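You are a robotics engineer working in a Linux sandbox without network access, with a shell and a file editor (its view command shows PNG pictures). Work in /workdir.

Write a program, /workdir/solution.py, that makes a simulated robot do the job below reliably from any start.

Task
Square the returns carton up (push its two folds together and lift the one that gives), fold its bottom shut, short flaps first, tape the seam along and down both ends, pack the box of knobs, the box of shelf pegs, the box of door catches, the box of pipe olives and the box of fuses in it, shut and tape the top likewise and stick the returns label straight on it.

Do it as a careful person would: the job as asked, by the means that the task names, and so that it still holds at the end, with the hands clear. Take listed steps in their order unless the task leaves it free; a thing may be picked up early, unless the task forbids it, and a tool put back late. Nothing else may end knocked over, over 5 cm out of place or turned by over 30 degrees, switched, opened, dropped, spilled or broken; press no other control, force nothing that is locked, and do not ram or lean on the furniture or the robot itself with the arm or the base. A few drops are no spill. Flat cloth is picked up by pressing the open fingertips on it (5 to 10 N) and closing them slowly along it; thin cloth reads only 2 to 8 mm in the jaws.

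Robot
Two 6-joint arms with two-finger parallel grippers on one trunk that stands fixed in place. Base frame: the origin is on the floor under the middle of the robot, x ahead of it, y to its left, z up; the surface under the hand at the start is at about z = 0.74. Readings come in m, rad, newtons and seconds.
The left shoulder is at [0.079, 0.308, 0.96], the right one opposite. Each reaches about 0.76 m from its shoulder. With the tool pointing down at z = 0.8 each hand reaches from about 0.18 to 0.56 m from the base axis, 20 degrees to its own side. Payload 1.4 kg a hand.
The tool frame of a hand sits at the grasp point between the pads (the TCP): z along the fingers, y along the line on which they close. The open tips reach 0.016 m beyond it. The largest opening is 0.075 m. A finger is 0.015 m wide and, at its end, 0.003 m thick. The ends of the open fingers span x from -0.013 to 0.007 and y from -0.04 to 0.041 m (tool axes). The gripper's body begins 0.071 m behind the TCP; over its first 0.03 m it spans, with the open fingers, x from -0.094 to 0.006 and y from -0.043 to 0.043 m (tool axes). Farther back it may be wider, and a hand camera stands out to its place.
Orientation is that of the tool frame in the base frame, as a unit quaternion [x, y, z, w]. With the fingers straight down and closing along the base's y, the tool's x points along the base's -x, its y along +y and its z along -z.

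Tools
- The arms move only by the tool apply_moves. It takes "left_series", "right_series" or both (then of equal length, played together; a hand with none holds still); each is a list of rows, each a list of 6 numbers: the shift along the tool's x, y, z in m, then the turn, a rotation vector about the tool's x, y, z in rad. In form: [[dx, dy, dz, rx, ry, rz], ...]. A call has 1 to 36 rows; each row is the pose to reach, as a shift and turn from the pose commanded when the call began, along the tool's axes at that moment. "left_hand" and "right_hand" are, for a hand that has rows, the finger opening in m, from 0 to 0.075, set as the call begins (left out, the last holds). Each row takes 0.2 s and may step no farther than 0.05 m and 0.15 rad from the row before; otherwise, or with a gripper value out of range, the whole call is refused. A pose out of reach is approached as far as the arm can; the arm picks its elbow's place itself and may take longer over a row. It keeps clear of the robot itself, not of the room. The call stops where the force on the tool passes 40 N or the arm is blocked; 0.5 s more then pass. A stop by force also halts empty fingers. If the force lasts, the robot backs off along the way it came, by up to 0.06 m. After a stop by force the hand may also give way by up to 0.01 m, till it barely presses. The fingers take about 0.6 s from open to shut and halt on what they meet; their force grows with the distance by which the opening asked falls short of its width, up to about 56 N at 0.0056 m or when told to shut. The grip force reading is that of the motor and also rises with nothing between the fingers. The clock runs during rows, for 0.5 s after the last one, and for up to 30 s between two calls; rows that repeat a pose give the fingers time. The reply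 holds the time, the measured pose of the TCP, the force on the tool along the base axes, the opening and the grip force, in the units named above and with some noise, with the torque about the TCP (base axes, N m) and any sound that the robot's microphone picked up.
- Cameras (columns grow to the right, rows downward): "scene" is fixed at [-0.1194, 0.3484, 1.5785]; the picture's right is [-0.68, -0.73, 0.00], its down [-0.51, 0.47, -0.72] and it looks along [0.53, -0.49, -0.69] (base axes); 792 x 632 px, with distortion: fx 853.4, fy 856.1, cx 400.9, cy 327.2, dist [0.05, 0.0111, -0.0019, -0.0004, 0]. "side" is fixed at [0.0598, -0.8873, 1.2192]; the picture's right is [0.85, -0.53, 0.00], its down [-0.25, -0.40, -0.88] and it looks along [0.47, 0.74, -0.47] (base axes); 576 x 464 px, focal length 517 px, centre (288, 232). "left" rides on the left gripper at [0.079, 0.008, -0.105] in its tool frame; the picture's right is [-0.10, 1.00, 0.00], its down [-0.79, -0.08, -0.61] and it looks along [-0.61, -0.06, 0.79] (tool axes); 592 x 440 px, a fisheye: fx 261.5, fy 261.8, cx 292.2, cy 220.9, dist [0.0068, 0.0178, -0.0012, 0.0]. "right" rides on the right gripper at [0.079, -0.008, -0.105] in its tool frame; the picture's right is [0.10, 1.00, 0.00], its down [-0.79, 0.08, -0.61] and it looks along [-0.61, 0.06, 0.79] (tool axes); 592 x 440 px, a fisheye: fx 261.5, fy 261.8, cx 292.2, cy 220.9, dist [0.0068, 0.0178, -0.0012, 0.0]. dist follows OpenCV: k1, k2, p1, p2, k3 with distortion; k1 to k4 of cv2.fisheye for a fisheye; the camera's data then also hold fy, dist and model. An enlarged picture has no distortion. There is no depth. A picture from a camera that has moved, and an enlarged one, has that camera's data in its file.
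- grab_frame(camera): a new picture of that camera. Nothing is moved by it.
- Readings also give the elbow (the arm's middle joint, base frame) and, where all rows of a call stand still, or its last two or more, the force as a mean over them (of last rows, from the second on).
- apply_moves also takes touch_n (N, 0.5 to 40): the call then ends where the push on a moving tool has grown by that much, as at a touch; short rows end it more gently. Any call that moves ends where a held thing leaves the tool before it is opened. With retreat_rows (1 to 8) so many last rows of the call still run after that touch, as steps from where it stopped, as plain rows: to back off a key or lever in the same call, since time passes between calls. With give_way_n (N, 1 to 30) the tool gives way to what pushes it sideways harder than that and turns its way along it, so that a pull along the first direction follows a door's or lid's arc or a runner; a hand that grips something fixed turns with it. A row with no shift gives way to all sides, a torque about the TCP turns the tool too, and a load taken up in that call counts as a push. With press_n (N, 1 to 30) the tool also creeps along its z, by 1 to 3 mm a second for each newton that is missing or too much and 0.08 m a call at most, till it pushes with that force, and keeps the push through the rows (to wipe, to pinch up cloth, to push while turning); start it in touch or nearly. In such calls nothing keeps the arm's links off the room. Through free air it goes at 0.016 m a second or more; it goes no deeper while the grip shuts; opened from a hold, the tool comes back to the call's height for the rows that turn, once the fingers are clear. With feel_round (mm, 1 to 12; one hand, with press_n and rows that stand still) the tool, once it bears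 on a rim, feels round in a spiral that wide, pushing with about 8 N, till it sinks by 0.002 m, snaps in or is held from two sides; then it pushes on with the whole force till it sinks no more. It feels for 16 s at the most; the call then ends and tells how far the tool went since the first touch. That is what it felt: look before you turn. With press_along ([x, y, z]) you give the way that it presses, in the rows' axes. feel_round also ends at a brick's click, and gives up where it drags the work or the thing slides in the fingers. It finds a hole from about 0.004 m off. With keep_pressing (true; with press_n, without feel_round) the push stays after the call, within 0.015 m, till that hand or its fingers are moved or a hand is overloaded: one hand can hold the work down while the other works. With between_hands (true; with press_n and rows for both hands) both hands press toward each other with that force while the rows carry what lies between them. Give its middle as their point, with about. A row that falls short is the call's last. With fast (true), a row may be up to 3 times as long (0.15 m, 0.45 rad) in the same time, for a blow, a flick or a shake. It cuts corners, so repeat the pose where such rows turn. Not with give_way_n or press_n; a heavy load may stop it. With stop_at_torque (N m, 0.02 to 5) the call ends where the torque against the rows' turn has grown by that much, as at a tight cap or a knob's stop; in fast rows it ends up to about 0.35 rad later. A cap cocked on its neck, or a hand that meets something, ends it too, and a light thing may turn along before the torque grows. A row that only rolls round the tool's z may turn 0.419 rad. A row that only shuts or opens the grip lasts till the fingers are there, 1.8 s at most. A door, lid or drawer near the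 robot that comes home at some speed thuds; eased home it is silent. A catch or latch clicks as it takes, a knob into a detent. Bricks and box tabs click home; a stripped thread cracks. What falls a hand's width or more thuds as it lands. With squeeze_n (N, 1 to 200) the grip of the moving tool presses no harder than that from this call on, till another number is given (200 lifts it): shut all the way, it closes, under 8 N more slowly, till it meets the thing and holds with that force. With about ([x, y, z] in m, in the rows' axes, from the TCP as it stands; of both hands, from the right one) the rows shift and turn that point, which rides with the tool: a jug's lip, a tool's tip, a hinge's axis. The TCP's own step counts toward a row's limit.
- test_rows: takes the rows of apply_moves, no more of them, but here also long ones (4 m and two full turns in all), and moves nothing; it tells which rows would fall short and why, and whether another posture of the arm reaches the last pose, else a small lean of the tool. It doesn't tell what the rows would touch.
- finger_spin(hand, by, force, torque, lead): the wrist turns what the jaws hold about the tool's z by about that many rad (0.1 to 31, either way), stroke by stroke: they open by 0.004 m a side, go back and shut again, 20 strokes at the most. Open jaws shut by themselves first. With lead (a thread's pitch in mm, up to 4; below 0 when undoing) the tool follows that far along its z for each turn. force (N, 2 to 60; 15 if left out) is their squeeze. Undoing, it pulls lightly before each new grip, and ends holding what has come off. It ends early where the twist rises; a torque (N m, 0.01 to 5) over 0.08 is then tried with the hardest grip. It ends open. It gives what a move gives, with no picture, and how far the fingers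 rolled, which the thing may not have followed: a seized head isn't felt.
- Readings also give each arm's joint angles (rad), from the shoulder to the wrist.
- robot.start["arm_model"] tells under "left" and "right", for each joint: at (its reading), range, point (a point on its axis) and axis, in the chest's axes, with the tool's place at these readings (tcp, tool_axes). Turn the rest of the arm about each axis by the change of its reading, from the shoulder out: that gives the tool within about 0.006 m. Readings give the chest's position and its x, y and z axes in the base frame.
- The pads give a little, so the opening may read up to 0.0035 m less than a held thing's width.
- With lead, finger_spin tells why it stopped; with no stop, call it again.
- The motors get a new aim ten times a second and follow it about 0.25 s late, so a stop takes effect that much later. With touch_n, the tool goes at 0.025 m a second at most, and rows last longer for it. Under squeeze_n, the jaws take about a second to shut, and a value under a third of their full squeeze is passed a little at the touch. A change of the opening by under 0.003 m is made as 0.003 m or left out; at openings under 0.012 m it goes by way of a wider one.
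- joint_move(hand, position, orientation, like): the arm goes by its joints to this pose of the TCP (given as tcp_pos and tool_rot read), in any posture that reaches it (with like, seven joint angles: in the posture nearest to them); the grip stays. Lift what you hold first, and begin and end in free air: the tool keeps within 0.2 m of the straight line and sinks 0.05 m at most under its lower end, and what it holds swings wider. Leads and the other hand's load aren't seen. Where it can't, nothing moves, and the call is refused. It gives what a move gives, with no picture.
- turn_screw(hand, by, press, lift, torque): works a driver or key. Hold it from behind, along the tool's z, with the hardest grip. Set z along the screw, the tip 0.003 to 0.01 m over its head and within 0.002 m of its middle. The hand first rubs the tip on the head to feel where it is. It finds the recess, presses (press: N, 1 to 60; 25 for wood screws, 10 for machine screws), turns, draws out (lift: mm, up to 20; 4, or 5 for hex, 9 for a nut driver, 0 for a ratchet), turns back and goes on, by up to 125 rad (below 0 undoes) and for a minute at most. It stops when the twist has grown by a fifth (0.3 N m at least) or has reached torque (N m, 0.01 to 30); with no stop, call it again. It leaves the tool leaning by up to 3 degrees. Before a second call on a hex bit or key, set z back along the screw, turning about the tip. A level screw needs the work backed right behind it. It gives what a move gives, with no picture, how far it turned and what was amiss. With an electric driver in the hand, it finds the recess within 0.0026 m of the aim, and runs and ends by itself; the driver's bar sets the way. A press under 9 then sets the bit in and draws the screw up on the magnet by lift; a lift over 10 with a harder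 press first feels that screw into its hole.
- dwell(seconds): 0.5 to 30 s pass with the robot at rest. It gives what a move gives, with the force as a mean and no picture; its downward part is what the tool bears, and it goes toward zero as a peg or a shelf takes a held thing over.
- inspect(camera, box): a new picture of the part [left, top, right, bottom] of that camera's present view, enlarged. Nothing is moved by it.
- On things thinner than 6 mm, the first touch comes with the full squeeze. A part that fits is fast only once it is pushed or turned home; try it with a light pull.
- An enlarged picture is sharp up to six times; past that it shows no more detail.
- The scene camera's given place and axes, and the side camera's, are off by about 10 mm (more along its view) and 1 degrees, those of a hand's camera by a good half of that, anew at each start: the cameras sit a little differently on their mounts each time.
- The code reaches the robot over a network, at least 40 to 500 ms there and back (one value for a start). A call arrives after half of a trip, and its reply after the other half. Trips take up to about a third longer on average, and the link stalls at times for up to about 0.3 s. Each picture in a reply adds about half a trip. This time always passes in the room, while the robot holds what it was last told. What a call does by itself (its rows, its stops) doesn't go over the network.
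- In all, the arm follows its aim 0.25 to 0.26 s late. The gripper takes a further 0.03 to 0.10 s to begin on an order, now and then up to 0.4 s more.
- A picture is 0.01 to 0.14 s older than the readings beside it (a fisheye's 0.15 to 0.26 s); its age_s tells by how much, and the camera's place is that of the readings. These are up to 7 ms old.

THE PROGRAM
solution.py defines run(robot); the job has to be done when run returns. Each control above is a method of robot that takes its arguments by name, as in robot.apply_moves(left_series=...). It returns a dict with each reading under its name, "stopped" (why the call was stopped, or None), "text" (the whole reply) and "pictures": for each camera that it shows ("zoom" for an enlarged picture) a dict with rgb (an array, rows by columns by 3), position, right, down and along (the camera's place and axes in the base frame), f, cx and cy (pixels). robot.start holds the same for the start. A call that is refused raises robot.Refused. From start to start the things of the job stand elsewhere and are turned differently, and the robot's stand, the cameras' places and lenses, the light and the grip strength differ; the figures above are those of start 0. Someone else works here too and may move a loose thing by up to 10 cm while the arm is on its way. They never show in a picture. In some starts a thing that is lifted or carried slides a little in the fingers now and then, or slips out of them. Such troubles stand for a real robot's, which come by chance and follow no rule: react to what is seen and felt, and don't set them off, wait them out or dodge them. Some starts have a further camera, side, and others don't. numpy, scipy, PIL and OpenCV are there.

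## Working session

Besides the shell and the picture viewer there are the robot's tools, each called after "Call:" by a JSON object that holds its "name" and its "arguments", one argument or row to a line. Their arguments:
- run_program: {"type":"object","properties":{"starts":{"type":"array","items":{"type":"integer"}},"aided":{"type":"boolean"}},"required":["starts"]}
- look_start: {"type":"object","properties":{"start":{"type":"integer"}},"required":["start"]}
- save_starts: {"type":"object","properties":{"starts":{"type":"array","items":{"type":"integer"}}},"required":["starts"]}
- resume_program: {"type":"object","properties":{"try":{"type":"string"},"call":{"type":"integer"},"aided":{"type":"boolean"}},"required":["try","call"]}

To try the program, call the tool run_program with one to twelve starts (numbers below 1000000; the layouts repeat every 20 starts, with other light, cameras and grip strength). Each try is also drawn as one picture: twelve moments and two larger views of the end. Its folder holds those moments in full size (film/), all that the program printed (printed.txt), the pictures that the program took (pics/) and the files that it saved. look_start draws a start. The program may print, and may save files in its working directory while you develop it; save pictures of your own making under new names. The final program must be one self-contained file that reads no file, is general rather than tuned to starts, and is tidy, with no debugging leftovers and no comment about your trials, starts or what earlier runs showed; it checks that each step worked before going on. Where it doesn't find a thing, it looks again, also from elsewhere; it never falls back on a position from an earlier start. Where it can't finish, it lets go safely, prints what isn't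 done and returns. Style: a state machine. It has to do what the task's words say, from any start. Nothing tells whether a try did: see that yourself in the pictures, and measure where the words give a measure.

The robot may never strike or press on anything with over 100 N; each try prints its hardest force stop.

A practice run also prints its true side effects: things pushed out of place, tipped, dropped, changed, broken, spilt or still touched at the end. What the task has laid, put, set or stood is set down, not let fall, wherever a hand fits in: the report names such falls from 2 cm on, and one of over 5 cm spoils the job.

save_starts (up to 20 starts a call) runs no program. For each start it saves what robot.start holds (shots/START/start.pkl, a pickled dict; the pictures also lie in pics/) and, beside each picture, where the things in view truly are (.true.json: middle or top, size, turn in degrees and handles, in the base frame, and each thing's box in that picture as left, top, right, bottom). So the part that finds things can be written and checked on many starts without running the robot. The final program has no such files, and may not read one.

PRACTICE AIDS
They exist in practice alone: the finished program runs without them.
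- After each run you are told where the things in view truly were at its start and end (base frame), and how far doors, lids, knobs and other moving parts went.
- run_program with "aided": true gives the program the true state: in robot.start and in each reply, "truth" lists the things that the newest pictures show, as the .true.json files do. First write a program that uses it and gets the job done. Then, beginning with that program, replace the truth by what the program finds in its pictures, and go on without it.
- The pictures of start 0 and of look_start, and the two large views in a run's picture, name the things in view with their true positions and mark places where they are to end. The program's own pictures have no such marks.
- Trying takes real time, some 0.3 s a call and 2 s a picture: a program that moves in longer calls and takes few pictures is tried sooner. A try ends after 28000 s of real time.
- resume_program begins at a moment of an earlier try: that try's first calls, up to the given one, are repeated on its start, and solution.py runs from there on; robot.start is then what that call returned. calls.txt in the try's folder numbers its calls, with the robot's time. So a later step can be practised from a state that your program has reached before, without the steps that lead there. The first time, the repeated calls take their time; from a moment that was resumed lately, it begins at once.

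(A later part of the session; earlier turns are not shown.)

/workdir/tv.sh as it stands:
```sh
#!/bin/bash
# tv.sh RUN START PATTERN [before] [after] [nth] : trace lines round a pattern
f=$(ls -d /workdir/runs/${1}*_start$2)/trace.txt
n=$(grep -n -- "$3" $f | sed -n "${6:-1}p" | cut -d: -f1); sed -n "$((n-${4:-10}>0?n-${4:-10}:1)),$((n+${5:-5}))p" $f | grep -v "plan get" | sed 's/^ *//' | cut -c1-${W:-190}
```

```bash
cd /workdir && cat src/i_boxes.py; W=210 ./tv.sh 081 346 "missed" 22 70
```

```text
# ----------------------------------------------------------------------------
# The small boxes: out of the way first, into the carton later.
# ----------------------------------------------------------------------------
ANY_LEAN, UPRIGHT = rad([0, 15, 28, 37, 44, 50, 55]), rad([0, 6, 12])
BITE = 0.018

# Three boxes go side by side and two on top of them, all in the middle of the carton, where the short
# flaps don't reach. For each: its place across the carton, the box under it, and the hand's lean off the wall.
STOWAGE = {"knobs": (0.052, None, rad(17)), "shelf pegs": (0.0, None, rad(4)), "door catches": (-0.054, None, rad(-15)),
           "pipe olives": (0.044, "knobs", rad(7)), "fuses": (-0.046, "door catches", rad(-8))}


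def box_grips(box, leans, lengthwise=False, skews=(0,), stretch=(0,)):
    """Tool poses in a box's frame, the skews that they are taken with, and the opening for them.
    A stretched grip takes the box nearer to its top and to the end that faces the hand."""
    yaw, lean, roll, skew, stretch = choices(vec(0, math.pi) + lengthwise * SHUT, leans, (0, math.pi), skews, stretch)
    keep = (((lean > 0) | (roll == 0)) & ((lean > 0.7) | (stretch == 0)))[:, 0]
    corner = (box.size[int(lengthwise)] * np.cos(skew) - box.size[1 - lengthwise] * np.abs(np.sin(skew))) / 2
    back = np.minimum(stretch, 1) * (corner - 0.011) + 0.015 * np.maximum(stretch - 1, 0)
    p = times(box.size[2] / 2 - BITE + 0.006 * np.minimum(stretch, 1) + TIP[2] * np.cos(lean), Z) - times(back, heading(yaw))
    return pose(p, aimed(yaw, lean, roll))[keep], skew[keep], min(OPEN, box.size[1 - lengthwise] + 0.026)


def lean_of(T):
    return np.arccos(np.clip(-T[..., 2, 2], -1, 1))


class Boxing(Surveying):
    def rate_grips(self, hand, name, poses, opening, but=(), solid=()):
        """How well a hand can come down on a box in each of some poses."""
        return self.rate(hand, chained(hovering(poses, 0.06), poses), opening, ("table", name, *but),
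                         [*solid, *self.load()], touched=self.room["table"])

    def ways_to_pick(self, hand, name, leans, plain=False):
        """The best few ways for a hand to take a box, as (score, grip, opening, skew)."""
        box, ways = self.things[name], []
        for lengthwise in (False, True)[:1 if plain or box.size[0] > 0.066 else 2]:
            grips, skews, opening = box_grips(box, leans, lengthwise, rad([0, -12, 12] + [-24, 24] * (not lengthwise)),
                                              np.linspace(0, 2, 5))
            room = self.rate_grips(hand, name, box.T @ pose(R=rot(Z, skews)) @ grips, opening)
            cost = lean_of(grips) + 3 * np.abs(skews) + 3 * lengthwise + 60 * norm(origin(grips)[..., :2])
            score = np.minimum(room, 0.012) - 0.003 * cost[:, 0] + self.whim(len(room))
            ways += [(score[k], grips[k, 0], opening, skews[k, 0]) for k in np.flatnonzero(room > 0.001)]
        return sorted(ways, key=lambda way: -way[0])

    def out_of_reach(self, name):
        return not any(self.ways_to_pick(hand, name, ANY_LEAN) for hand in HANDS)

    def reach_of(self, hand, name, places, leans, **room):
        """How well a hand could take a box from each of some places."""
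        grips, _, opening = box_grips(self.things[name], leans)
        poses = (places[:, None, None] @ grips).reshape(-1, 1, 4, 4)
        return self.rate_grips(hand, name, poses, opening, **room).reshape(len(places), len(grips)).max(1)

    def spots(self, name, margin, but, also=()):
        """Free places on the table for a box."""
        box, ((front, _), (right, left)) = self.things[name], self.table
        x, y, yaw = choices(np.arange(front + 0.03, 0.7, 0.02), np.arange(max(right + 0.06, -0.86), left, 0.02), rad(np.arange(0, 180, 30)))
        places = lying(x, y, origin(box.T)[2], yaw)[:, 0]
        gun = [(T, half + 0.04) for T, half in self.room[GUN]]
        places = places[self.room_at(box, places, but, [*also, *gun]) > margin]
        return np.random.default_rng(0).permutation(places)[:900]

    def ranks(self, name, places, **room):
        """For a box at each of some places: 3 if the right hand can take it upright, 2 if it can by leaning,
        1 if only the left hand can, else 0."""
        ranks = np.zeros(len(places))
        for rank, hand, leans in ((3, "right", UPRIGHT[:2]), (2, "right", ANY_LEAN[1:]), (1, "left", ANY_LEAN)):
            left = np.flatnonzero(ranks == 0)
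            ranks[left[self.reach_of(hand, name, places[left], leans, **room) > 0.006]] = rank
        return ranks

    def plan_shuttle(self, name, places, worth):
        """The best way to take a box to one of some places with one hand, as (score, hand, way, place)."""
        places, worth = places[worth > 0], worth[worth > 0] - 0.01 * gap(places[worth > 0], self.things[name].T)[0]
        places, worth = np.concatenate([places, places @ pose(R=rot(Z, math.pi))]), np.tile(worth, 2)
        plans = [(-1, None, None, None)]
        for hand in HANDS * bool(len(places)):
            for way in self.ways_to_pick(hand, name, ANY_LEAN)[:8]:
                room = self.rate_grips(hand, name, (places @ way[1])[:, None], way[2])
                score = np.where(room > 0.003, 3 * way[0] + np.minimum(room, 0.015) + worth + 0.2, -1)
                plans.append((score.max(), hand, way, places[np.argmax(score)]))
        return max(plans, key=lambda plan: plan[0])

    def shuttle(self, name, plan):
        _, hand, (_, grip, opening, skew), place = plan
        note(f"  shuttle {name} by {hand} lean {deg(lean_of(grip)):.0f} skew {deg(skew):.0f} to", origin(place).round(3), deg(yaw_of(axis(place, 0))).round())  # DEV
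        self.pick(hand, name, grip, opening, skew)
        self.put(hand, place, opening)

    def sweep(self, name):
        """Pushes a box that neither hand can take toward one of the shoulders, with the flat of the closed fingers."""
        box, plans = self.things[name], []
        turn, lean, side, far = (v[:, 0] for v in choices(rad(np.arange(-30, 31, 10)), rad([45, 52, 59, 65]), (1, -1), (0.03, 0.06, 0.09)))
        for hand in HANDS:
            yaw = yaw_of(origin(box.T) - SHOULDER[hand]) + turn
            push = times(side, heading(yaw + SHUT))
            places = shifted(box.T @ pose(R=rot(Z, wrap(yaw - yaw_of(axis(box.T, 0)), SHUT))), times(far, push))
            R, ahead = axes(aimed(yaw, lean)[..., 2], x=push), 0.012 * heading(yaw) + (0.013 - box.size[2] / 2) * Z
            start, end = (tip_at(origin(T) + ahead - times(np.abs(along(inv(T), push)) @ box.size / 2 + off, push), R)
                          for T, off in ((box.T, 0.02), (places, 0.007)))
            poses = np.stack([raised(start, 0.055), start, end, raised(shifted(end, -0.015 * push), 0.055)], 1)
            room = self.rate(hand, poses, but=("table", name), touched=self.room["table"])
            free = (self.room_at(box, places, [name]) > 0.015) & (self.room_at(box, between(box.T, places, 0.5), [name]) > 0.008)
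            near = np.min([norm(origin(places) - shoulder) for shoulder in SHOULDER.values()], 0)
            score = np.where(free & (room > 0.002), 1 - near + 3 * np.minimum(room, 0.008) + self.whim(len(room)), -1)
            plans.append((score.max(), hand, poses[np.argmax(score)], places[np.argmax(score)]))
        _, hand, poses, place = plans[best(np.array([plan[0] for plan in plans]), f"reach the {name}")]
        note("  sweep", name, hand, origin(box.T).round(3), origin(place).round(3), axis(poses[0], 2).round(2))  # DEV
        self.approach(hand, poses, 0)
        if not self.confirm(name, hand):
            raise Moved(f"the {name} isn't where it was thought to be")
        poses = shifted(poses, origin(self.things[name].T) - origin(box.T))
        self.move({hand: poses[:2]}, speed=0.07)
        self.settle(hand)
        self.move({hand: poses[2]}, speed=0.04, hold=1)
        self.move({hand: poses[3]}, hold=1)
        self.enter(name, box.placed(place))
        self.confirm(name, hand)

    def loose_boxes(self):
        return [name for name in BOXES if name in self.room]

    def make_room(self, zone, opened, but=()):
        """Moves the boxes out of some blocks, to where they can be taken while the open carton stands as given."""
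        def in_the_way(name):
            later = self.ranks(name, self.things[name].T[None], but=["carton", *BOXES], solid=solid)
            return off_blocks(spread(self.room[name]), zone).min() < 0.004 or not later[0]

        solid, stuck = [block(opened.T, LENGTH + 0.04, WIDTH + 0.04, 2 * (HINGE[1] + FLAP))], []
        for _ in range(3 * len(BOXES)):
            waiting = [name for name in self.loose_boxes() if name not in but and in_the_way(name)]
            if not waiting:
                return
            for margin, name in [(margin, name) for margin in (0.028, 0.016, 0.009) for name in waiting]:
                places = self.spots(name, margin, [name], zone)
                ranks = self.ranks(name, places, but=["carton"], solid=solid)
                plan = self.plan_shuttle(name, places, 0.01 * ranks)
                if plan[0] > 0:
                    self.shuttle(name, plan)
                    break
            else:
                far = [name for name in stuck if name in waiting and self.out_of_reach(name)]
                if far:
                    self.sweep(far[0])
                stuck, zone = waiting, zone + [block(self.things[name].T, 0.28, 0.28, 0.2) for name in waiting]
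        raise Trouble(f"there is no way to move the {waiting[0]} aside")

    def slot(self, name):
        """Where a box is to lie, in the carton's frame, with room for a finger between it and its neighbour."""
        (across, under, _), size = STOWAGE[name], self.things[name].size
        beside = [origin(T)[1] - (self.things[other].size[1] + size[1]) / 2 - 0.009
                  for other, T in self.packed.items() if not under and STOWAGE[other][0] > across]
        floor = BOARD / 2 - HINGE[0] + (self.things[under].size[2] if under else 0)
        return pose((0, max(min([across, *beside]), across - 0.005), floor + size[2] / 2))

    def load(self):
        """The blocks of the boxes that are in the carton."""
        return [block(self.carton.T @ T, *self.things[name].size) for name, T in self.packed.items()]

    def lowering(self, name, grip, aside=False):
        """Rows of tool poses from over the flaps down to a box's place, and how awkward each row is.
        Aside, the fingers keep farther off the box that went in before."""
        size, slot = self.things[name].size, self.slot(name)
        across, lean = origin(slot)[1] - 0.005 * aside, STOWAGE[name][2] - rad(4) * aside
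        half, pitch, outward = choices((0, math.pi), rad(np.linspace(-12, 12, 7)), rad([0, 8, 15]))
        sink = vec(0, 0.27, 0.55, 0.8, 1)
        lift = (size[1] * abs(math.sin(lean)) + size[0] * np.abs(np.sin(pitch))) / 2
        top = HINGE[1] + FLAP + size[2] / 2 + 0.022
        p = vec(0, np.interp(sink, (0, 0.55, 1), (0.3, 0.6, 1)) * across, top + sink * (origin(slot)[2] + lift - top))
        leans = lean * np.interp(sink, (0, 0.55, 1), (0, 0.45, 1)) + outward * np.interp(sink, (0, 0.55), (1, 0))
        return self.carton.T @ pose(p, rot(X, leans) @ rot(Y, pitch) @ rot(Z, half)) @ grip, (np.abs(pitch) + 0.2 * outward)[:, 0]

    def plan_packing(self, name, ways):
        """The best of some ways to take a box such that the right hand can set it in the carton, or None."""
        plans = []
        for way in ways[:16]:
            poses, awkward = self.lowering(name, way[1])
            room = self.rate("right", poses, self.things[name].size[1], gripped=self.carton.blocks(), but=["carton"])
            score = np.where(room > -0.008, way[0] + np.minimum(room, 0.005) - 0.03 * awkward + 0.1, -1)
            plans.append((score.max(), way, int(np.argmax(score)), room[np.argmax(score)]))
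        plan = max(plans, key=lambda plan: plan[0], default=(-1,))
        note("  packing", name, round(plan[0], 4), plan[2:])  # DEV
        return plan[1:3] if plan[0] > 0 else None

    def relay(self, name):
        """Brings a box to where the right hand can take it upright, or at least take it at all."""
        places = self.spots(name, 0.025, [name], [(T, half + 0.02) for T, half in self.room["carton"]])
        ranks = self.ranks(name, places)
        near = norm(origin(places) - SHOULDER["right"])
        within_reach = bool(self.ways_to_pick("right", name, ANY_LEAN))
        plan = self.plan_shuttle(name, places, (ranks > 1 + within_reach) * (0.03 * ranks - 0.05 * np.abs(near - 0.46)))
        if plan[0] > 0:
            self.shuttle(name, plan)
        else:
            self.make_room([block(self.things[name].T, 0.28, 0.28, 0.2)], self.carton, [name])
            if self.out_of_reach(name):
                self.sweep(name)

    def sink(self, T):
        """Lowers the right hand to a pose, and tells how far it stays above it."""
        self.move({"right": raised(T, -0.003)}, speed=0.04, hold=1)
        return origin(self.arms["right"].now)[2] - origin(T)[2]

    def pack(self, name):
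        """Sets one box in its place in the carton. If a finger lands on the box beside it, it tries a little farther off."""
        for relays in range(4):
            plan = self.plan_packing(name, self.ways_to_pick("right", name, UPRIGHT, plain=True))
            lies = inv(self.carton.T) @ self.things[name].T
            if self.over_carton(name) and (plan is None or gap(lies, self.slot(name))[0] < 0.015):
                del self.room[name]
                self.packed[name] = lies
                return
            if plan is not None:
                break
            if relays == 3:
                raise Trouble(f"the right hand can't pack the {name}")
            self.relay(name)
        (_, grip, opening, skew), k = plan
        self.pick("right", name, grip, opening, skew)
        grip = self.holding["right"][1]
        self.approach("right", self.lowering(name, grip)[0][k], margin=0.018)
        self.confirm_carton()
        self.check_hold("right")
        poses, width = self.lowering(name, grip)[0][k], self.things[name].size[1]
        self.move({"right": chained(poses[:-1], between(poses[-2], poses[-1], 0.35))})
        self.settle("right")
        short = self.sink(poses[-1])
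        if short > 0.009:
            poses = self.lowering(name, grip, aside=True)[0][k]
            self.move({"right": raised(poses[-1], short + 0.008)}, speed=0.04, hold=1)
            short = self.sink(poses[-1])
        note(f"  {name} short by {short:.4f}")  # DEV
        if short > 0.016:
            self.move({"right": poses[::-1]})
            raise Trouble(f"the {name} has met something in the carton")
        if short > 0.003:
            self.move({"right": Path(poses[[-1] * 3], times(vec(-4, -4, -1), Z))}, speed=0.04)
        self.release("right", self.carton.T @ self.slot(name), width + 0.007)
        del self.room[name]
        self.packed[name] = self.slot(name)
        self.move({"right": chained(backed(poses[-1], 0.025), poses[-3::-1])})
        self.check_packed(name)

    def look_inside(self, box):
        """A view of the place in the carton where a box should lie, and what may hide it there."""
        self.face("right", corners(box.blocks())[1::2], Z, 0.97)
        return [self.eyes.take("right")], [*self.carton.blocks(), *self.load()]

    def check_packed(self, name):
        """Sees how a box has come to lie in the carton."""
        box = self.things[name].placed(self.carton.T @ self.packed.pop(name))
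        views, hiding = self.look_inside(box)
        fit = self.eyes.refine(box, views, doubt(0.005, 0.08, 0.003, 0.03), hiding, starts=(16, 1))
        self.show(f"packed {name}", views, fit)  # DEV
        self.packed[name] = inv(self.carton.T) @ (fit.thing.T if fit.share > 0.4 else box.T)
        if fit.share < 0.15:
            self.find(name)

    def over_carton(self, name, margin=0.0):
        x, y, _ = at(inv(self.carton.T), origin(self.things[name].T))
        return max(abs(x) - LENGTH / 2, abs(y) - WIDTH / 2) < margin

    def find(self, name):
        """A box that isn't seen, and was last over the open carton, has gone into it."""
        try:
            super().find(name)
            self.packed.pop(name, None)
        except Trouble:
            if name not in BOXES or self.state is not State.PACK or not self.over_carton(name, 0.03):
                raise
            del self.room[name]
            self.packed.setdefault(name, self.slot(name))
shuttle door catches by left lean 0 skew 0 to [0.37  0.085 0.757] 60.0
[63] t=70.7 l p=[369,14,842] e=[0,0,0] a=0 F=[-2,2,0] w=66
see confirm door catches [65] sc+le share 0.96 m 1.02 n 48 0.96 p [0.37  0.011 0.756] yaw 56.7 TRUE [0.374, 0.012, 0.757] -123.0 0
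[66] t=71.9 l p=[370,12,813] e=[0,1,1] a=0 F=[-1,1,1] w=66
[67] t=73.1 l p=[371,11,773] e=[1,-1,1] a=0 F=[0,-1,1] w=66
[68] t=76.1 l p=[371,12,769] e=[0,0,-3] a=0 F=[0,1,2] w=39/13
[69] t=77.3 l p=[370,11,819] e=[0,0,-3] a=1 F=[0,0,-2] w=39/12
[71] t=78.5 l p=[370,87,818] e=[0,1,-2] a=1 F=[3,-2,-2] w=39/13
[72] t=79.7 l p=[369,87,778] e=[-1,1,1] a=1 F=[1,0,-1] w=39/13
[73] t=80.7 l p=[369,86,769] e=[-1,1,2] a=1 F=[0,0,1] w=39/12
[74] t=81.8 l p=[369,87,767] e=[-1,1,1] a=0 F=[1,-1,1] w=66
[75] t=83.4 l p=[370,87,836] e=[-1,2,-4] a=1 F=[0,-1,-1] w=66
see confirm door catches [77] sc+le share 1.00 m 1.05 n 48 1.00 p [0.367 0.087 0.757] yaw 59.5 TRUE [0.37, 0.086, 0.757] -120.0 0
shuttle pipe olives by right lean 50 skew -12 to [ 0.37  -0.595  0.756] 120.0
[79] t=87.5 r p=[694,-116,835] e=[1,5,1] a=1 F=[-5,-2,0] w=75
see confirm pipe olives [81] sc+ri share 0.97 m 1.03 n 63 1.00/0.91 p [ 0.738 -0.112  0.752] yaw 114.2 TRUE [0.744, -0.113, 0.756] 114.0 0
[82] t=88.7 r p=[704,-115,809] e=[0,5,3] a=1 F=[-5,-2,1] w=75
[83] t=89.7 r p=[704,-118,808] e=[1,2,1] a=0 F=[-2,-1,1] w=75
[84] t=90.9 r p=[723,-114,781] e=[4,2,11] a=1 q=0.65/0.63 F=[-6,-3,1] w=75
[85] t=92.1 r p=[720,-116,770] e=[0,0,-1] a=0 q=0.63/0.63 F=[4,1,1] w=75
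[86] t=97.7 r p=[714,-118,754] e=[-6,-2,-16] a=2 q=0.64/0.63 F=[-1,-2,0] w=0
[87] t=99.4 r p=[714,-118,754] e=[-6,-2,-16] a=2 q=0.64/0.63 F=[-2,0,1] w=75
!!! TROUBLE CLEAR the right hand has missed the pipe olives
[88] t=100.2 l p=[371,87,838] e=[0,0,0] a=0 F=[1,0,0] w=66 r p=[713,-119,751] e=[-1,-1,-3] a=0 q=0.64/0.64 F=[1,1,3] w=75
[89] t=101.4 l p=[371,87,838] e=[0,0,0] a=0 F=[0,0,0] w=74 r p=[712,-119,751] e=[-1,-1,-3] a=0 q=0.64/0.64 F=[-1,0,2] w=75
[90] t=102.6 r p=[686,-127,791] e=[-4,-3,-18] a=2 F=[5,2,0] w=75
=== CLEAR call 90 t=102.6 real 125
[92] t=106.7 l p=[292,-92,938] e=[-2,0,-3] a=1 F=[1,-2,1] w=74 r p=[466,-343,917] e=[0,0,-4] a=1 F=[2,0,1] w=75
see watch [95] sc+le+ri share 0.97 m 0.97 n 435 0.96/0.98/0.97 p [ 0.492 -0.29   0.746] wall [ 0.456 -0.213  0.742] yaw -64.7 up 0.00 corner 2 flaps [0, -1, -1, -1] TRUE [0.461, -0.215, 0.742] yaw -65.0 tilt 0 
=== CLEAR call 95 t=106.7 real 132
site [ 0.435 -0.14   0.74 ] -50.0 0.012
site [ 0.46  -0.155  0.74 ] -52.0 0.0
shuttle pipe olives by right lean 50 skew -12 to [ 0.37  -0.595  0.756] 120.0
[97] t=112.3 r p=[691,-120,838] e=[0,2,4] a=0 F=[-3,-1,1] w=75
see confirm pipe olives [99] sc+ri share 0.49 m 0.67 n 59 0.58/0.35 p [ 0.75  -0.119  0.755] yaw 116.4 TRUE [0.771, -0.119, 0.756] 135.0 0
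!!! TROUBLE CLEAR the pipe olives isn't where it was thought to be
[100] t=113.3 l p=[290,-91,937] e=[-1,1,-2] a=0 F=[-1,1,0] w=74 r p=[690,-121,838] e=[-1,0,0] a=0 F=[-5,-1,0] w=75
[101] t=114.5 l p=[290,-91,937] e=[-1,1,-2] a=0 F=[0,0,0] w=74 r p=[690,-120,838] e=[-1,0,0] a=0 F=[-3,-1,1] w=75
=== CLEAR call 101 t=114.5 real 140
[103] t=119.0 l p=[325,-97,971] e=[-1,0,-1] a=0 F=[0,2,-1] w=74 r p=[457,-372,903] e=[-1,1,-4] a=1 F=[2,0,0] w=75
see watch [106] sc+le+ri share 0.99 m 0.99 n 438 1.00/0.96/0.99 p [ 0.492 -0.29   0.746] wall [ 0.456 -0.213  0.742] yaw -64.8 up 0.00 corner 2 flaps [0, 0, -1, -1] TRUE [0.461, -0.215, 0.742] yaw -65.0 tilt 0 
=== CLEAR call 106 t=119.0 real 147
site [ 0.435 -0.14   0.74 ] -50.0 0.012
site [ 0.46  -0.155  0.74 ] -52.0 0.0
shuttle pipe olives by right lean 50 skew 0 to [ 0.37  -0.595  0.756] 120.0
[108] t=123.0 l p=[330,-60,938] e=[-1,1,-3] a=1 F=[0,-2,0] w=74
[110] t=125.7 r p=[699,-143,836] e=[-2,0,2] a=0 F=[-4,-1,0] w=75
see confirm pipe olives [112] sc+ri share 0.89 m 0.97 n 62 0.94/0.81 p [ 0.76  -0.119  0.752] yaw 132.1 TRUE [0.771, -0.119, 0.756] 135.0 0
!!! TROUBLE CLEAR the pipe olives isn't where it was thought to be
[113] t=126.7 l p=[330,-60,938] e=[0,0,0] a=0 F=[1,-1,0] w=74 r p=[698,-143,834] e=[-1,0,-2] a=0 F=[3,0,0] w=75
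[114] t=127.9 l p=[330,-60,938] e=[-1,0,0] a=0 F=[0,-2,0] w=74 r p=[698,-143,833] e=[-1,0,-2] a=0 F=[2,0,1] w=75
=== CLEAR call 114 t=127.9 real 158
[116] t=132.2 l p=[348,-106,865] e=[0,2,-2] a=1 F=[0,0,2] w=74 r p=[439,-332,912] e=[0,2,-4] a=0 F=[0,0,-1] w=75
see watch [119] sc+le+ri share 0.97 m 0.97 n 460 0.96/0.98/0.98 p [ 0.492 -0.29   0.746] wall [ 0.456 -0.213  0.742] yaw -64.7 up 0.00 corner 2 flaps [0, 0, -1, -1] TRUE [0.461, -0.215, 0.742] yaw -65.0 tilt 0 
=== CLEAR call 119 t=132.2 real 164
site [ 0.435 -0.14   0.74 ] -50.0 0.012
site [ 0.46  -0.155  0.74 ] -52.0 0.0
shuttle fuses by right lean 28 skew 0 to [ 0.37  -0.595  0.754] 30.0
[121] t=136.2 r p=[596,-80,835] e=[0,3,3] a=1 q=0.82/0.80 F=[-1,0,0] w=66
see confirm fuses [123] sc+ri share 0.98 m 1.04 n 64 0.97/1.00 p [ 0.61  -0.075  0.751] yaw 33.3 TRUE [0.617, -0.077, 0.754] -147.0 0
[124] t=137.4 r p=[601,-79,806] e=[-1,2,3] a=0 q=0.82/0.79 F=[-2,-2,0] w=66
[125] t=138.4 r p=[602,-79,803] e=[0,2,0] a=1 q=0.80/0.78 F=[-2,0,1] w=66
[126] t=139.6 r p=[610,-74,764] e=[0,2,-1] a=1 q=0.73/0.71 F=[-4,-1,0] w=66
[127] t=142.6 r p=[614,-72,763] e=[4,3,-1] a=1 q=0.71/0.71 F=[0,0,1] w=39/12
[128] t=143.8 r p=[601,-78,807] e=[1,4,-6] a=1 q=0.80/0.81 F=[1,0,0] w=39/12
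[130] t=147.4 r p=[361,-599,809] e=[-2,0,-3] a=1 F=[2,-3,0] w=39/12
[131] t=148.6 r p=[373,-595,772] e=[-1,-2,1] a=0 F=[0,0,1] w=39/12
[132] t=149.6 r p=[374,-595,765] e=[0,-2,5] a=0 F=[0,0,3] w=39/12
[133] t=150.7 r p=[374,-594,761] e=[0,-1,1] a=0 F=[0,0,0] w=66
[134] t=152.3 r p=[358,-600,827] e=[-2,1,-5] a=0 F=[1,1,-1] w=66
see confirm fuses [136] sc+ri share 0.97 m 1.03 n 40 0.97 p [ 0.369 -0.599  0.75 ] yaw 30.0 TRUE [0.376, -0.602, 0.754] -150.0 0
plan reach the pipe olives: 0.2780 (1 of 2)
sweep pipe olives right [ 0.76  -0.119  0.756] [ 0.752 -0.09   0.756] [ 0.83  0.21 -0.52]
[138] t=158.4 r p=[771,-174,821] e=[-1,0,5] a=1 q=0.74/0.70 F=[-2,0,0] w=0
see confirm pipe olives [140] sc+ri share 0.74 m 0.87 n 50 0.74 p [ 0.762 -0.119  0.75 ] yaw 135.2 TRUE [0.771, -0.119, 0.756] 135.0 0
[141] t=160.3 r p=[775,-171,763] e=[0,3,2] a=0 q=0.57/0.56 F=[-6,-1,2] w=0
[142] t=161.2 r p=[776,-174,764] e=[1,0,3] a=0 q=0.56/0.56 F=[-2,-1,0] w=0
[143] t=162.2 r p=[770,-176,748] e=[-5,-2,-13] a=2 q=0.58/0.58 F=[2,0,0] w=0
[144] t=163.2 r p=[772,-174,752] e=[-3,-1,-10] a=1 q=0.59/0.56 F=[0,0,0] w=0
[145] t=165.4 r p=[762,-130,755] e=[0,-4,-7] a=1 q=0.70/0.71 F=[3,0,-1] w=0
[146] t=166.8 r p=[765,-140,807] e=[-1,1,-9] a=1 q=0.75/0.76 F=[5,1,-2] w=0
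see confirm pipe olives [148] sc+ri share 0.31 m 0.52 n 52 0.31 p [ 0.758 -0.084  0.756] yaw 106.5 TRUE [0.765, -0.087, 0.756] 134.0 0
[150] t=171.1 r p=[271,-500,999] e=[1,0,-1] a=0 F=[1,0,2] w=0
[152] t=173.3 l p=[587,22,931] e=[-2,2,3] a=0 F=[-1,0,0] w=74
see find pipe olives [154] sc+le share 0.81 m 0.92 n 26 0.81 p [ 0.754 -0.084  0.756] yaw 136.0 TRUE [0.765, -0.087, 0.756] 134.0 0
plan reach the pipe olives: 0.2721 (1 of 2)
sweep pipe olives right [ 0.754 -0.084  0.756] [ 0.745 -0.055  0.756] [ 0.87  0.27 -0.42]
[156] t=178.4 r p=[765,-136,815] e=[-4,2,0] a=1 F=[-5,0,2] w=0
see confirm pipe olives [158] sc+ri share 0.75 m 0.88 n 52 0.75 p [ 0.756 -0.086  0.75 ] yaw 133.8 TRUE [0.765, -0.087, 0.756] 134.0 0
[159] t=180.3 r p=[771,-137,765] e=[1,4,5] a=1 q=0.68/0.67 F=[-1,1,2] w=0
[160] t=181.3 r p=[769,-140,757] e=[-1,1,-3] a=0 q=0.67/0.69 F=[0,0,0] w=0
[161] t=182.2 r p=[768,-141,754] e=[-2,0,-5] a=1 q=0.68/0.69 F=[1,0,-1] w=0
[162] t=183.2 r p=[770,-142,756] e=[0,-1,-4] a=1 q=0.67/0.67 F=[-5,-1,1] w=0
```

```bash
cd /workdir && W=190 ./tv.sh 081 346 "^\[162\]" 0 60 | grep -v "^\[" | head -50; head -30 runs/081_start346/trace.txt | cut -c1-220; ls runs/081_start346 | head -30; ls runs/081_start346/film
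```

```text
=== SURVEY call 0 t=0.0 real 0
see flat [1] sc share 0.95 m 0.95 n 108 0.95 p [ 0.458 -0.284  0.747] wall [ 0.423 -0.206  0.742] yaw -65.5 up 0.00 corner 2 flaps [0, 0, 0, 0]
see learn [5] le share 0.97 m 0.97 n 134 0.97 p [ 0.478 -0.284  0.747] wall [ 0.442 -0.207  0.742] yaw -65.3 up 0.00 corner 2 flaps [0, 0, 0, 0]
see learn [6] ri share 0.96 m 0.96 n 138 0.96 p [ 0.489 -0.287  0.747] wall [ 0.453 -0.21   0.742] yaw -64.7 up 0.00 corner 2 flaps [0, 0, 0, 0]
see learn [12] le share 0.95 m 0.95 n 133 0.95 p [ 0.488 -0.288  0.747] wall [ 0.451 -0.212  0.742] yaw -64.7 up 0.00 corner 2 flaps [0, 0, 0, 0]
see learn [13] ri share 0.99 m 0.99 n 137 0.99 p [ 0.489 -0.289  0.747] wall [ 0.452 -0.213  0.742] yaw -64.5 up 0.00 corner 2 flaps [0, 0, 0, 0]
see learn [17] le share 0.99 m 0.99 n 141 0.99 p [ 0.491 -0.29   0.747] wall [ 0.455 -0.213  0.742] yaw -64.8 up 0.00 corner 2 flaps [0, 0, 0, 0]
see learn [18] ri share 0.96 m 0.96 n 112 0.96 p [ 0.491 -0.29   0.747] wall [ 0.455 -0.213  0.742] yaw -64.8 up 0.00 corner 2 flaps [0, 0, 0, 0]
see learn [22] le share 0.97 m 0.97 n 140 0.97 p [ 0.491 -0.29   0.747] wall [ 0.455 -0.213  0.742] yaw -64.9 up 0.00 corner 2 flaps [0, 0, 0, 0]
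see learn [23] ri share 0.96 m 0.96 n 112 0.96 p [ 0.491 -0.29   0.747] wall [ 0.455 -0.213  0.742] yaw -64.9 up 0.00 corner 2 flaps [0, 0, 0, 0]
see learn [27] le share 0.95 m 0.95 n 127 0.95 p [ 0.491 -0.29   0.747] wall [ 0.455 -0.213  0.742] yaw -64.9 up 0.00 corner 2 flaps [0, 0, 0, 0]
see learn [28] ri share 0.96 m 0.96 n 112 0.96 p [ 0.491 -0.29   0.747] wall [ 0.455 -0.213  0.742] yaw -64.9 up 0.00 corner 2 flaps [0, 0, -1, 0]
see learn [32] le share 0.97 m 0.97 n 32 0.97 p [ 0.491 -0.29   0.747] wall [ 0.455 -0.213  0.742] yaw -64.9 up 0.00 corner 2 flaps [0, 0, -1, 0]
see learn [32] ri share 1.00 m 1.00 n 72 1.00 p [ 0.492 -0.29   0.747] wall [ 0.455 -0.213  0.742] yaw -64.8 up 0.00 corner 2 flaps [0, 0, -1, 0]
see learn [36] le share 0.96 m 0.96 n 26 0.96 p [ 0.492 -0.29   0.747] wall [ 0.455 -0.213  0.742] yaw -64.8 up 0.00 corner 2 flaps [0, 0, -1, 0]
see learn [36] ri share 1.00 m 1.00 n 46 1.00 p [ 0.491 -0.29   0.747] wall [ 0.455 -0.213  0.742] yaw -64.8 up 0.00 corner 2 flaps [0, 0, -1, 0]
see learn [37] sc share 0.95 m 0.95 n 109 0.95 p [ 0.492 -0.29   0.747] wall [ 0.455 -0.213  0.742] yaw -64.8 up 0.00 corner 2 flaps [0, 0, -1, 0]
card [ 0.81  -0.363  0.74 ] -2.0
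table [[0.32, 0.9], [-0.915, 0.265]]
see locate tape gun [37] sc+le+ri+le+ri+le+ri+le+ri+le+ri+le+ri+le+ri+sc share 0.85 m 0.85 n 181 0.93/0.94/0.62 p [ 0.624 -0.64   0.768] yaw 29.1 TRUE [0.627, -0.639, 0.769] 29.0 0
see locate label [37] sc+le+ri+le+ri+le+ri+le+ri+le+ri+le+ri+le+ri+sc share 1.00 m 1.00 n 86 1.00/1.00/1.00 p [0.591 0.1   0.816] yaw 11.3 TRUE [0.597, 0.097, 0.815] -79.0 0
see locate knobs [37] sc+le+ri+le+ri+le+ri+le+ri+le+ri+le+ri+le+ri+sc share 0.79 m 0.90 n 104 0.71/0.71/1.00 p [0.463 0.018 0.757] yaw 82.8 TRUE [0.468, 0.015, 0.758] 83.0 0
see locate shelf pegs [37] sc+le+ri+le+ri+le+ri+le+ri+le+ri+le+ri+le+ri+sc share 0.93 m 1.00 n 44 0.92/0.95 p [0.45  0.148 0.755] yaw 132.8 TRUE [0.454, 0.145, 0.755] 133.0 0
see locate door catches [37] sc+le+ri+le+ri+le+ri+le+ri+le+ri+le+ri+le+ri+sc share 0.81 m 0.92 n 90 0.84/0.85/0.75 p [0.369 0.014 0.756] yaw 56.6 TRUE [0.374, 0.012, 0.757] -123.0 0
see locate pipe olives [37] sc+le+ri+le+ri+le+ri+le+ri+le+ri+le+ri+le+ri+sc share 0.79 m 0.91 n 78 0.73/0.85/0.81 p [ 0.739 -0.11   0.755] yaw 115.5 TRUE [0.744, -0.113, 0.756] 114.0 0
see locate fuses [37] sc+le+ri+le+ri+le+ri+le+ri+le+ri+le+ri+le+ri+sc share 0.77 m 0.89 n 66 0.68/0.86/0.77 p [ 0.611 -0.074  0.753] yaw 32.4 TRUE [0.617, -0.077, 0.754] -147.0 0
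=== CLEAR call 37 t=32.0 real 48
site [ 0.435 -0.14   0.74 ] -50.0 0.012
site [ 0.46  -0.155  0.74 ] -52.0 0.0
shuttle knobs by right lean 15 skew 0 to [ 0.35  -0.475  0.758] -90.0
see confirm knobs [43] sc+ri share 1.00 m 1.05 n 46 1.00 p [0.465 0.017 0.758] yaw 83.3 TRUE [0.468, 0.015, 0.758] 83.0 0
see confirm knobs [61] sc+ri share 0.63 m 0.79 n 46 0.63 p [ 0.35  -0.474  0.756] yaw -89.5 TRUE [0.355, -0.479, 0.758] -90.0 0
shuttle door catches by left lean 0 skew 0 to [0.37  0.085 0.757] 60.0
see confirm door catches [65] sc+le share 0.96 m 1.02 n 48 0.96 p [0.37  0.011 0.756] yaw 56.7 TRUE [0.374, 0.012, 0.757] -123.0 0
=== SURVEY call 0 t=0.0 real 0
  see flat [1] sc share 0.95 m 0.95 n 108 0.95 p [ 0.458 -0.284  0.747] wall [ 0.423 -0.206  0.742] yaw -65.5 up 0.00 corner 2 flaps [0, 0, 0, 0]
    [3] t=3.9 l p=[384,-24,970] e=[-3,5,0] a=1 F=[-3,0,0] w=75 r p=[392,-390,961] e=[1,0,-1] a=0 F=[-2,0,-1] w=75
  see learn [5] le share 0.97 m 0.97 n 134 0.97 p [ 0.478 -0.284  0.747] wall [ 0.442 -0.207  0.742] yaw -65.3 up 0.00 corner 2 flaps [0, 0, 0, 0]
  see learn [6] ri share 0.96 m 0.96 n 138 0.96 p [ 0.489 -0.287  0.747] wall [ 0.453 -0.21   0.742] yaw -64.7 up 0.00 corner 2 flaps [0, 0, 0, 0]
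    [8] t=10.0 l p=[349,-99,951] e=[0,0,0] a=0 F=[0,1,0] w=75 r p=[382,-416,923] e=[0,0,0] a=0 F=[0,2,1] w=75
    [10] t=12.1 l p=[316,-145,989] e=[0,0,0] a=0 F=[0,1,-1] w=75 r p=[387,-464,910] e=[0,1,-2] a=0 F=[0,1,0] w=75
  see learn [12] le share 0.95 m 0.95 n 133 0.95 p [ 0.488 -0.288  0.747] wall [ 0.451 -0.212  0.742] yaw -64.7 up 0.00 corner 2 flaps [0, 0, 0, 0]
  see learn [13] ri share 0.99 m 0.99 n 137 0.99 p [ 0.489 -0.289  0.747] wall [ 0.452 -0.213  0.742] yaw -64.5 up 0.00 corner 2 flaps [0, 0, 0, 0]
    [15] t=17.7 l p=[510,16,929] e=[1,2,2] a=0 F=[-4,1,0] w=75 r p=[257,-467,910] e=[-1,0,-3] a=1 F=[1,-1,-1] w=75
  see learn [17] le share 0.99 m 0.99 n 141 0.99 p [ 0.491 -0.29   0.747] wall [ 0.455 -0.213  0.742] yaw -64.8 up 0.00 corner 2 flaps [0, 0, 0, 0]
  see learn [18] ri share 0.96 m 0.96 n 112 0.96 p [ 0.491 -0.29   0.747] wall [ 0.455 -0.213  0.742] yaw -64.8 up 0.00 corner 2 flaps [0, 0, 0, 0]
    [20] t=20.2 l p=[510,15,928] e=[-2,3,0] a=0 F=[-2,0,0] w=75 r p=[259,-466,910] e=[-2,2,-2] a=1 F=[0,0,-1] w=75
  see learn [22] le share 0.97 m 0.97 n 140 0.97 p [ 0.491 -0.29   0.747] wall [ 0.455 -0.213  0.742] yaw -64.9 up 0.00 corner 2 flaps [0, 0, 0, 0]
  see learn [23] ri share 0.96 m 0.96 n 112 0.96 p [ 0.491 -0.29   0.747] wall [ 0.455 -0.213  0.742] yaw -64.9 up 0.00 corner 2 flaps [0, 0, 0, 0]
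    [25] t=24.8 l p=[411,-55,979] e=[0,-1,-5] a=0 F=[0,0,-1] w=75 r p=[259,-466,910] e=[-1,2,-2] a=1 F=[1,0,-2] w=75
  see learn [27] le share 0.95 m 0.95 n 127 0.95 p [ 0.491 -0.29   0.747] wall [ 0.455 -0.213  0.742] yaw -64.9 up 0.00 corner 2 flaps [0, 0, 0, 0]
  see learn [28] ri share 0.96 m 0.96 n 112 0.96 p [ 0.491 -0.29   0.747] wall [ 0.455 -0.213  0.742] yaw -64.9 up 0.00 corner 2 flaps [0, 0, -1, 0]
    [30] t=30.1 l p=[509,162,1005] e=[-2,1,-7] a=1 F=[0,0,-1] w=75 r p=[379,-584,1006] e=[0,0,0] a=0 F=[-2,4,-1] w=75
  see learn [32] le share 0.97 m 0.97 n 32 0.97 p [ 0.491 -0.29   0.747] wall [ 0.455 -0.213  0.742] yaw -64.9 up 0.00 corner 2 flaps [0, 0, -1, 0]
  see learn [32] ri share 1.00 m 1.00 n 72 1.00 p [ 0.492 -0.29   0.747] wall [ 0.455 -0.213  0.742] yaw -64.8 up 0.00 corner 2 flaps [0, 0, -1, 0]
    [34] t=32.0 l p=[376,209,957] e=[1,-3,0] a=1 F=[2,0,2] w=75 r p=[358,-641,954] e=[0,0,1] a=1 F=[-1,2,-2] w=75
  see learn [36] le share 0.96 m 0.96 n 26 0.96 p [ 0.492 -0.29   0.747] wall [ 0.455 -0.213  0.742] yaw -64.8 up 0.00 corner 2 flaps [0, 0, -1, 0]
  see learn [36] ri share 1.00 m 1.00 n 46 1.00 p [ 0.491 -0.29   0.747] wall [ 0.455 -0.213  0.742] yaw -64.8 up 0.00 corner 2 flaps [0, 0, -1, 0]
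  see learn [37] sc share 0.95 m 0.95 n 109 0.95 p [ 0.492 -0.29   0.747] wall [ 0.455 -0.213  0.742] yaw -64.8 up 0.00 corner 2 flaps [0, 0, -1, 0]
card [ 0.81  -0.363  0.74 ] -2.0
table [[0.32, 0.9], [-0.915, 0.265]]
  see locate tape gun [37] sc+le+ri+le+ri+le+ri+le+ri+le+ri+le+ri+le+ri+sc share 0.85 m 0.85 n 181 0.93/0.94/0.62 p [ 0.624 -0.64   0.768] yaw 29.1 TRUE [0.627, -0.639, 0.769] 29.0 0
  see locate label [37] sc+le+ri+le+ri+le+ri+le+ri+le+ri+le+ri+le+ri+sc share 1.00 m 1.00 n 86 1.00/1.00/1.00 p [0.591 0.1   0.816] yaw 11.3 TRUE [0.597, 0.097, 0.815] -79.0 0
  see locate knobs [37] sc+le+ri+le+ri+le+ri+le+ri+le+ri+le+ri+le+ri+sc share 0.79 m 0.90 n 104 0.71/0.71/1.00 p [0.463 0.018 0.757] yaw 82.8 TRUE [0.468, 0.015, 0.758] 83.0 0
calls.txt
cp_0000_SURVEY.pkl
cp_0037_CLEAR.pkl
cp_0090_CLEAR.pkl
cp_0095_CLEAR.pkl
cp_0101_CLEAR.pkl
cp_0106_CLEAR.pkl
cp_0114_CLEAR.pkl
cp_0119_CLEAR.pkl
cp_0172_CLEAR.pkl
cp_0179_CLEAR.pkl
cp_0197_CLEAR.pkl
cp_0202_CLEAR.pkl
cp_0204_CLEAR.pkl
cp_0209_CLEAR.pkl
cp_0211_CLEAR.pkl
cp_0216_CLEAR.pkl
film
film.png
pics
printed.txt
see
solution.py
survey.pkl
trace.txt
00_0s.png
01_12s.png
02_30s.png
03_47s.png
04_63s.png
05_82s.png
06_112s.png
07_132s.png
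08_158s.png
09_183s.png
10_215s.png
11_247s.png
```

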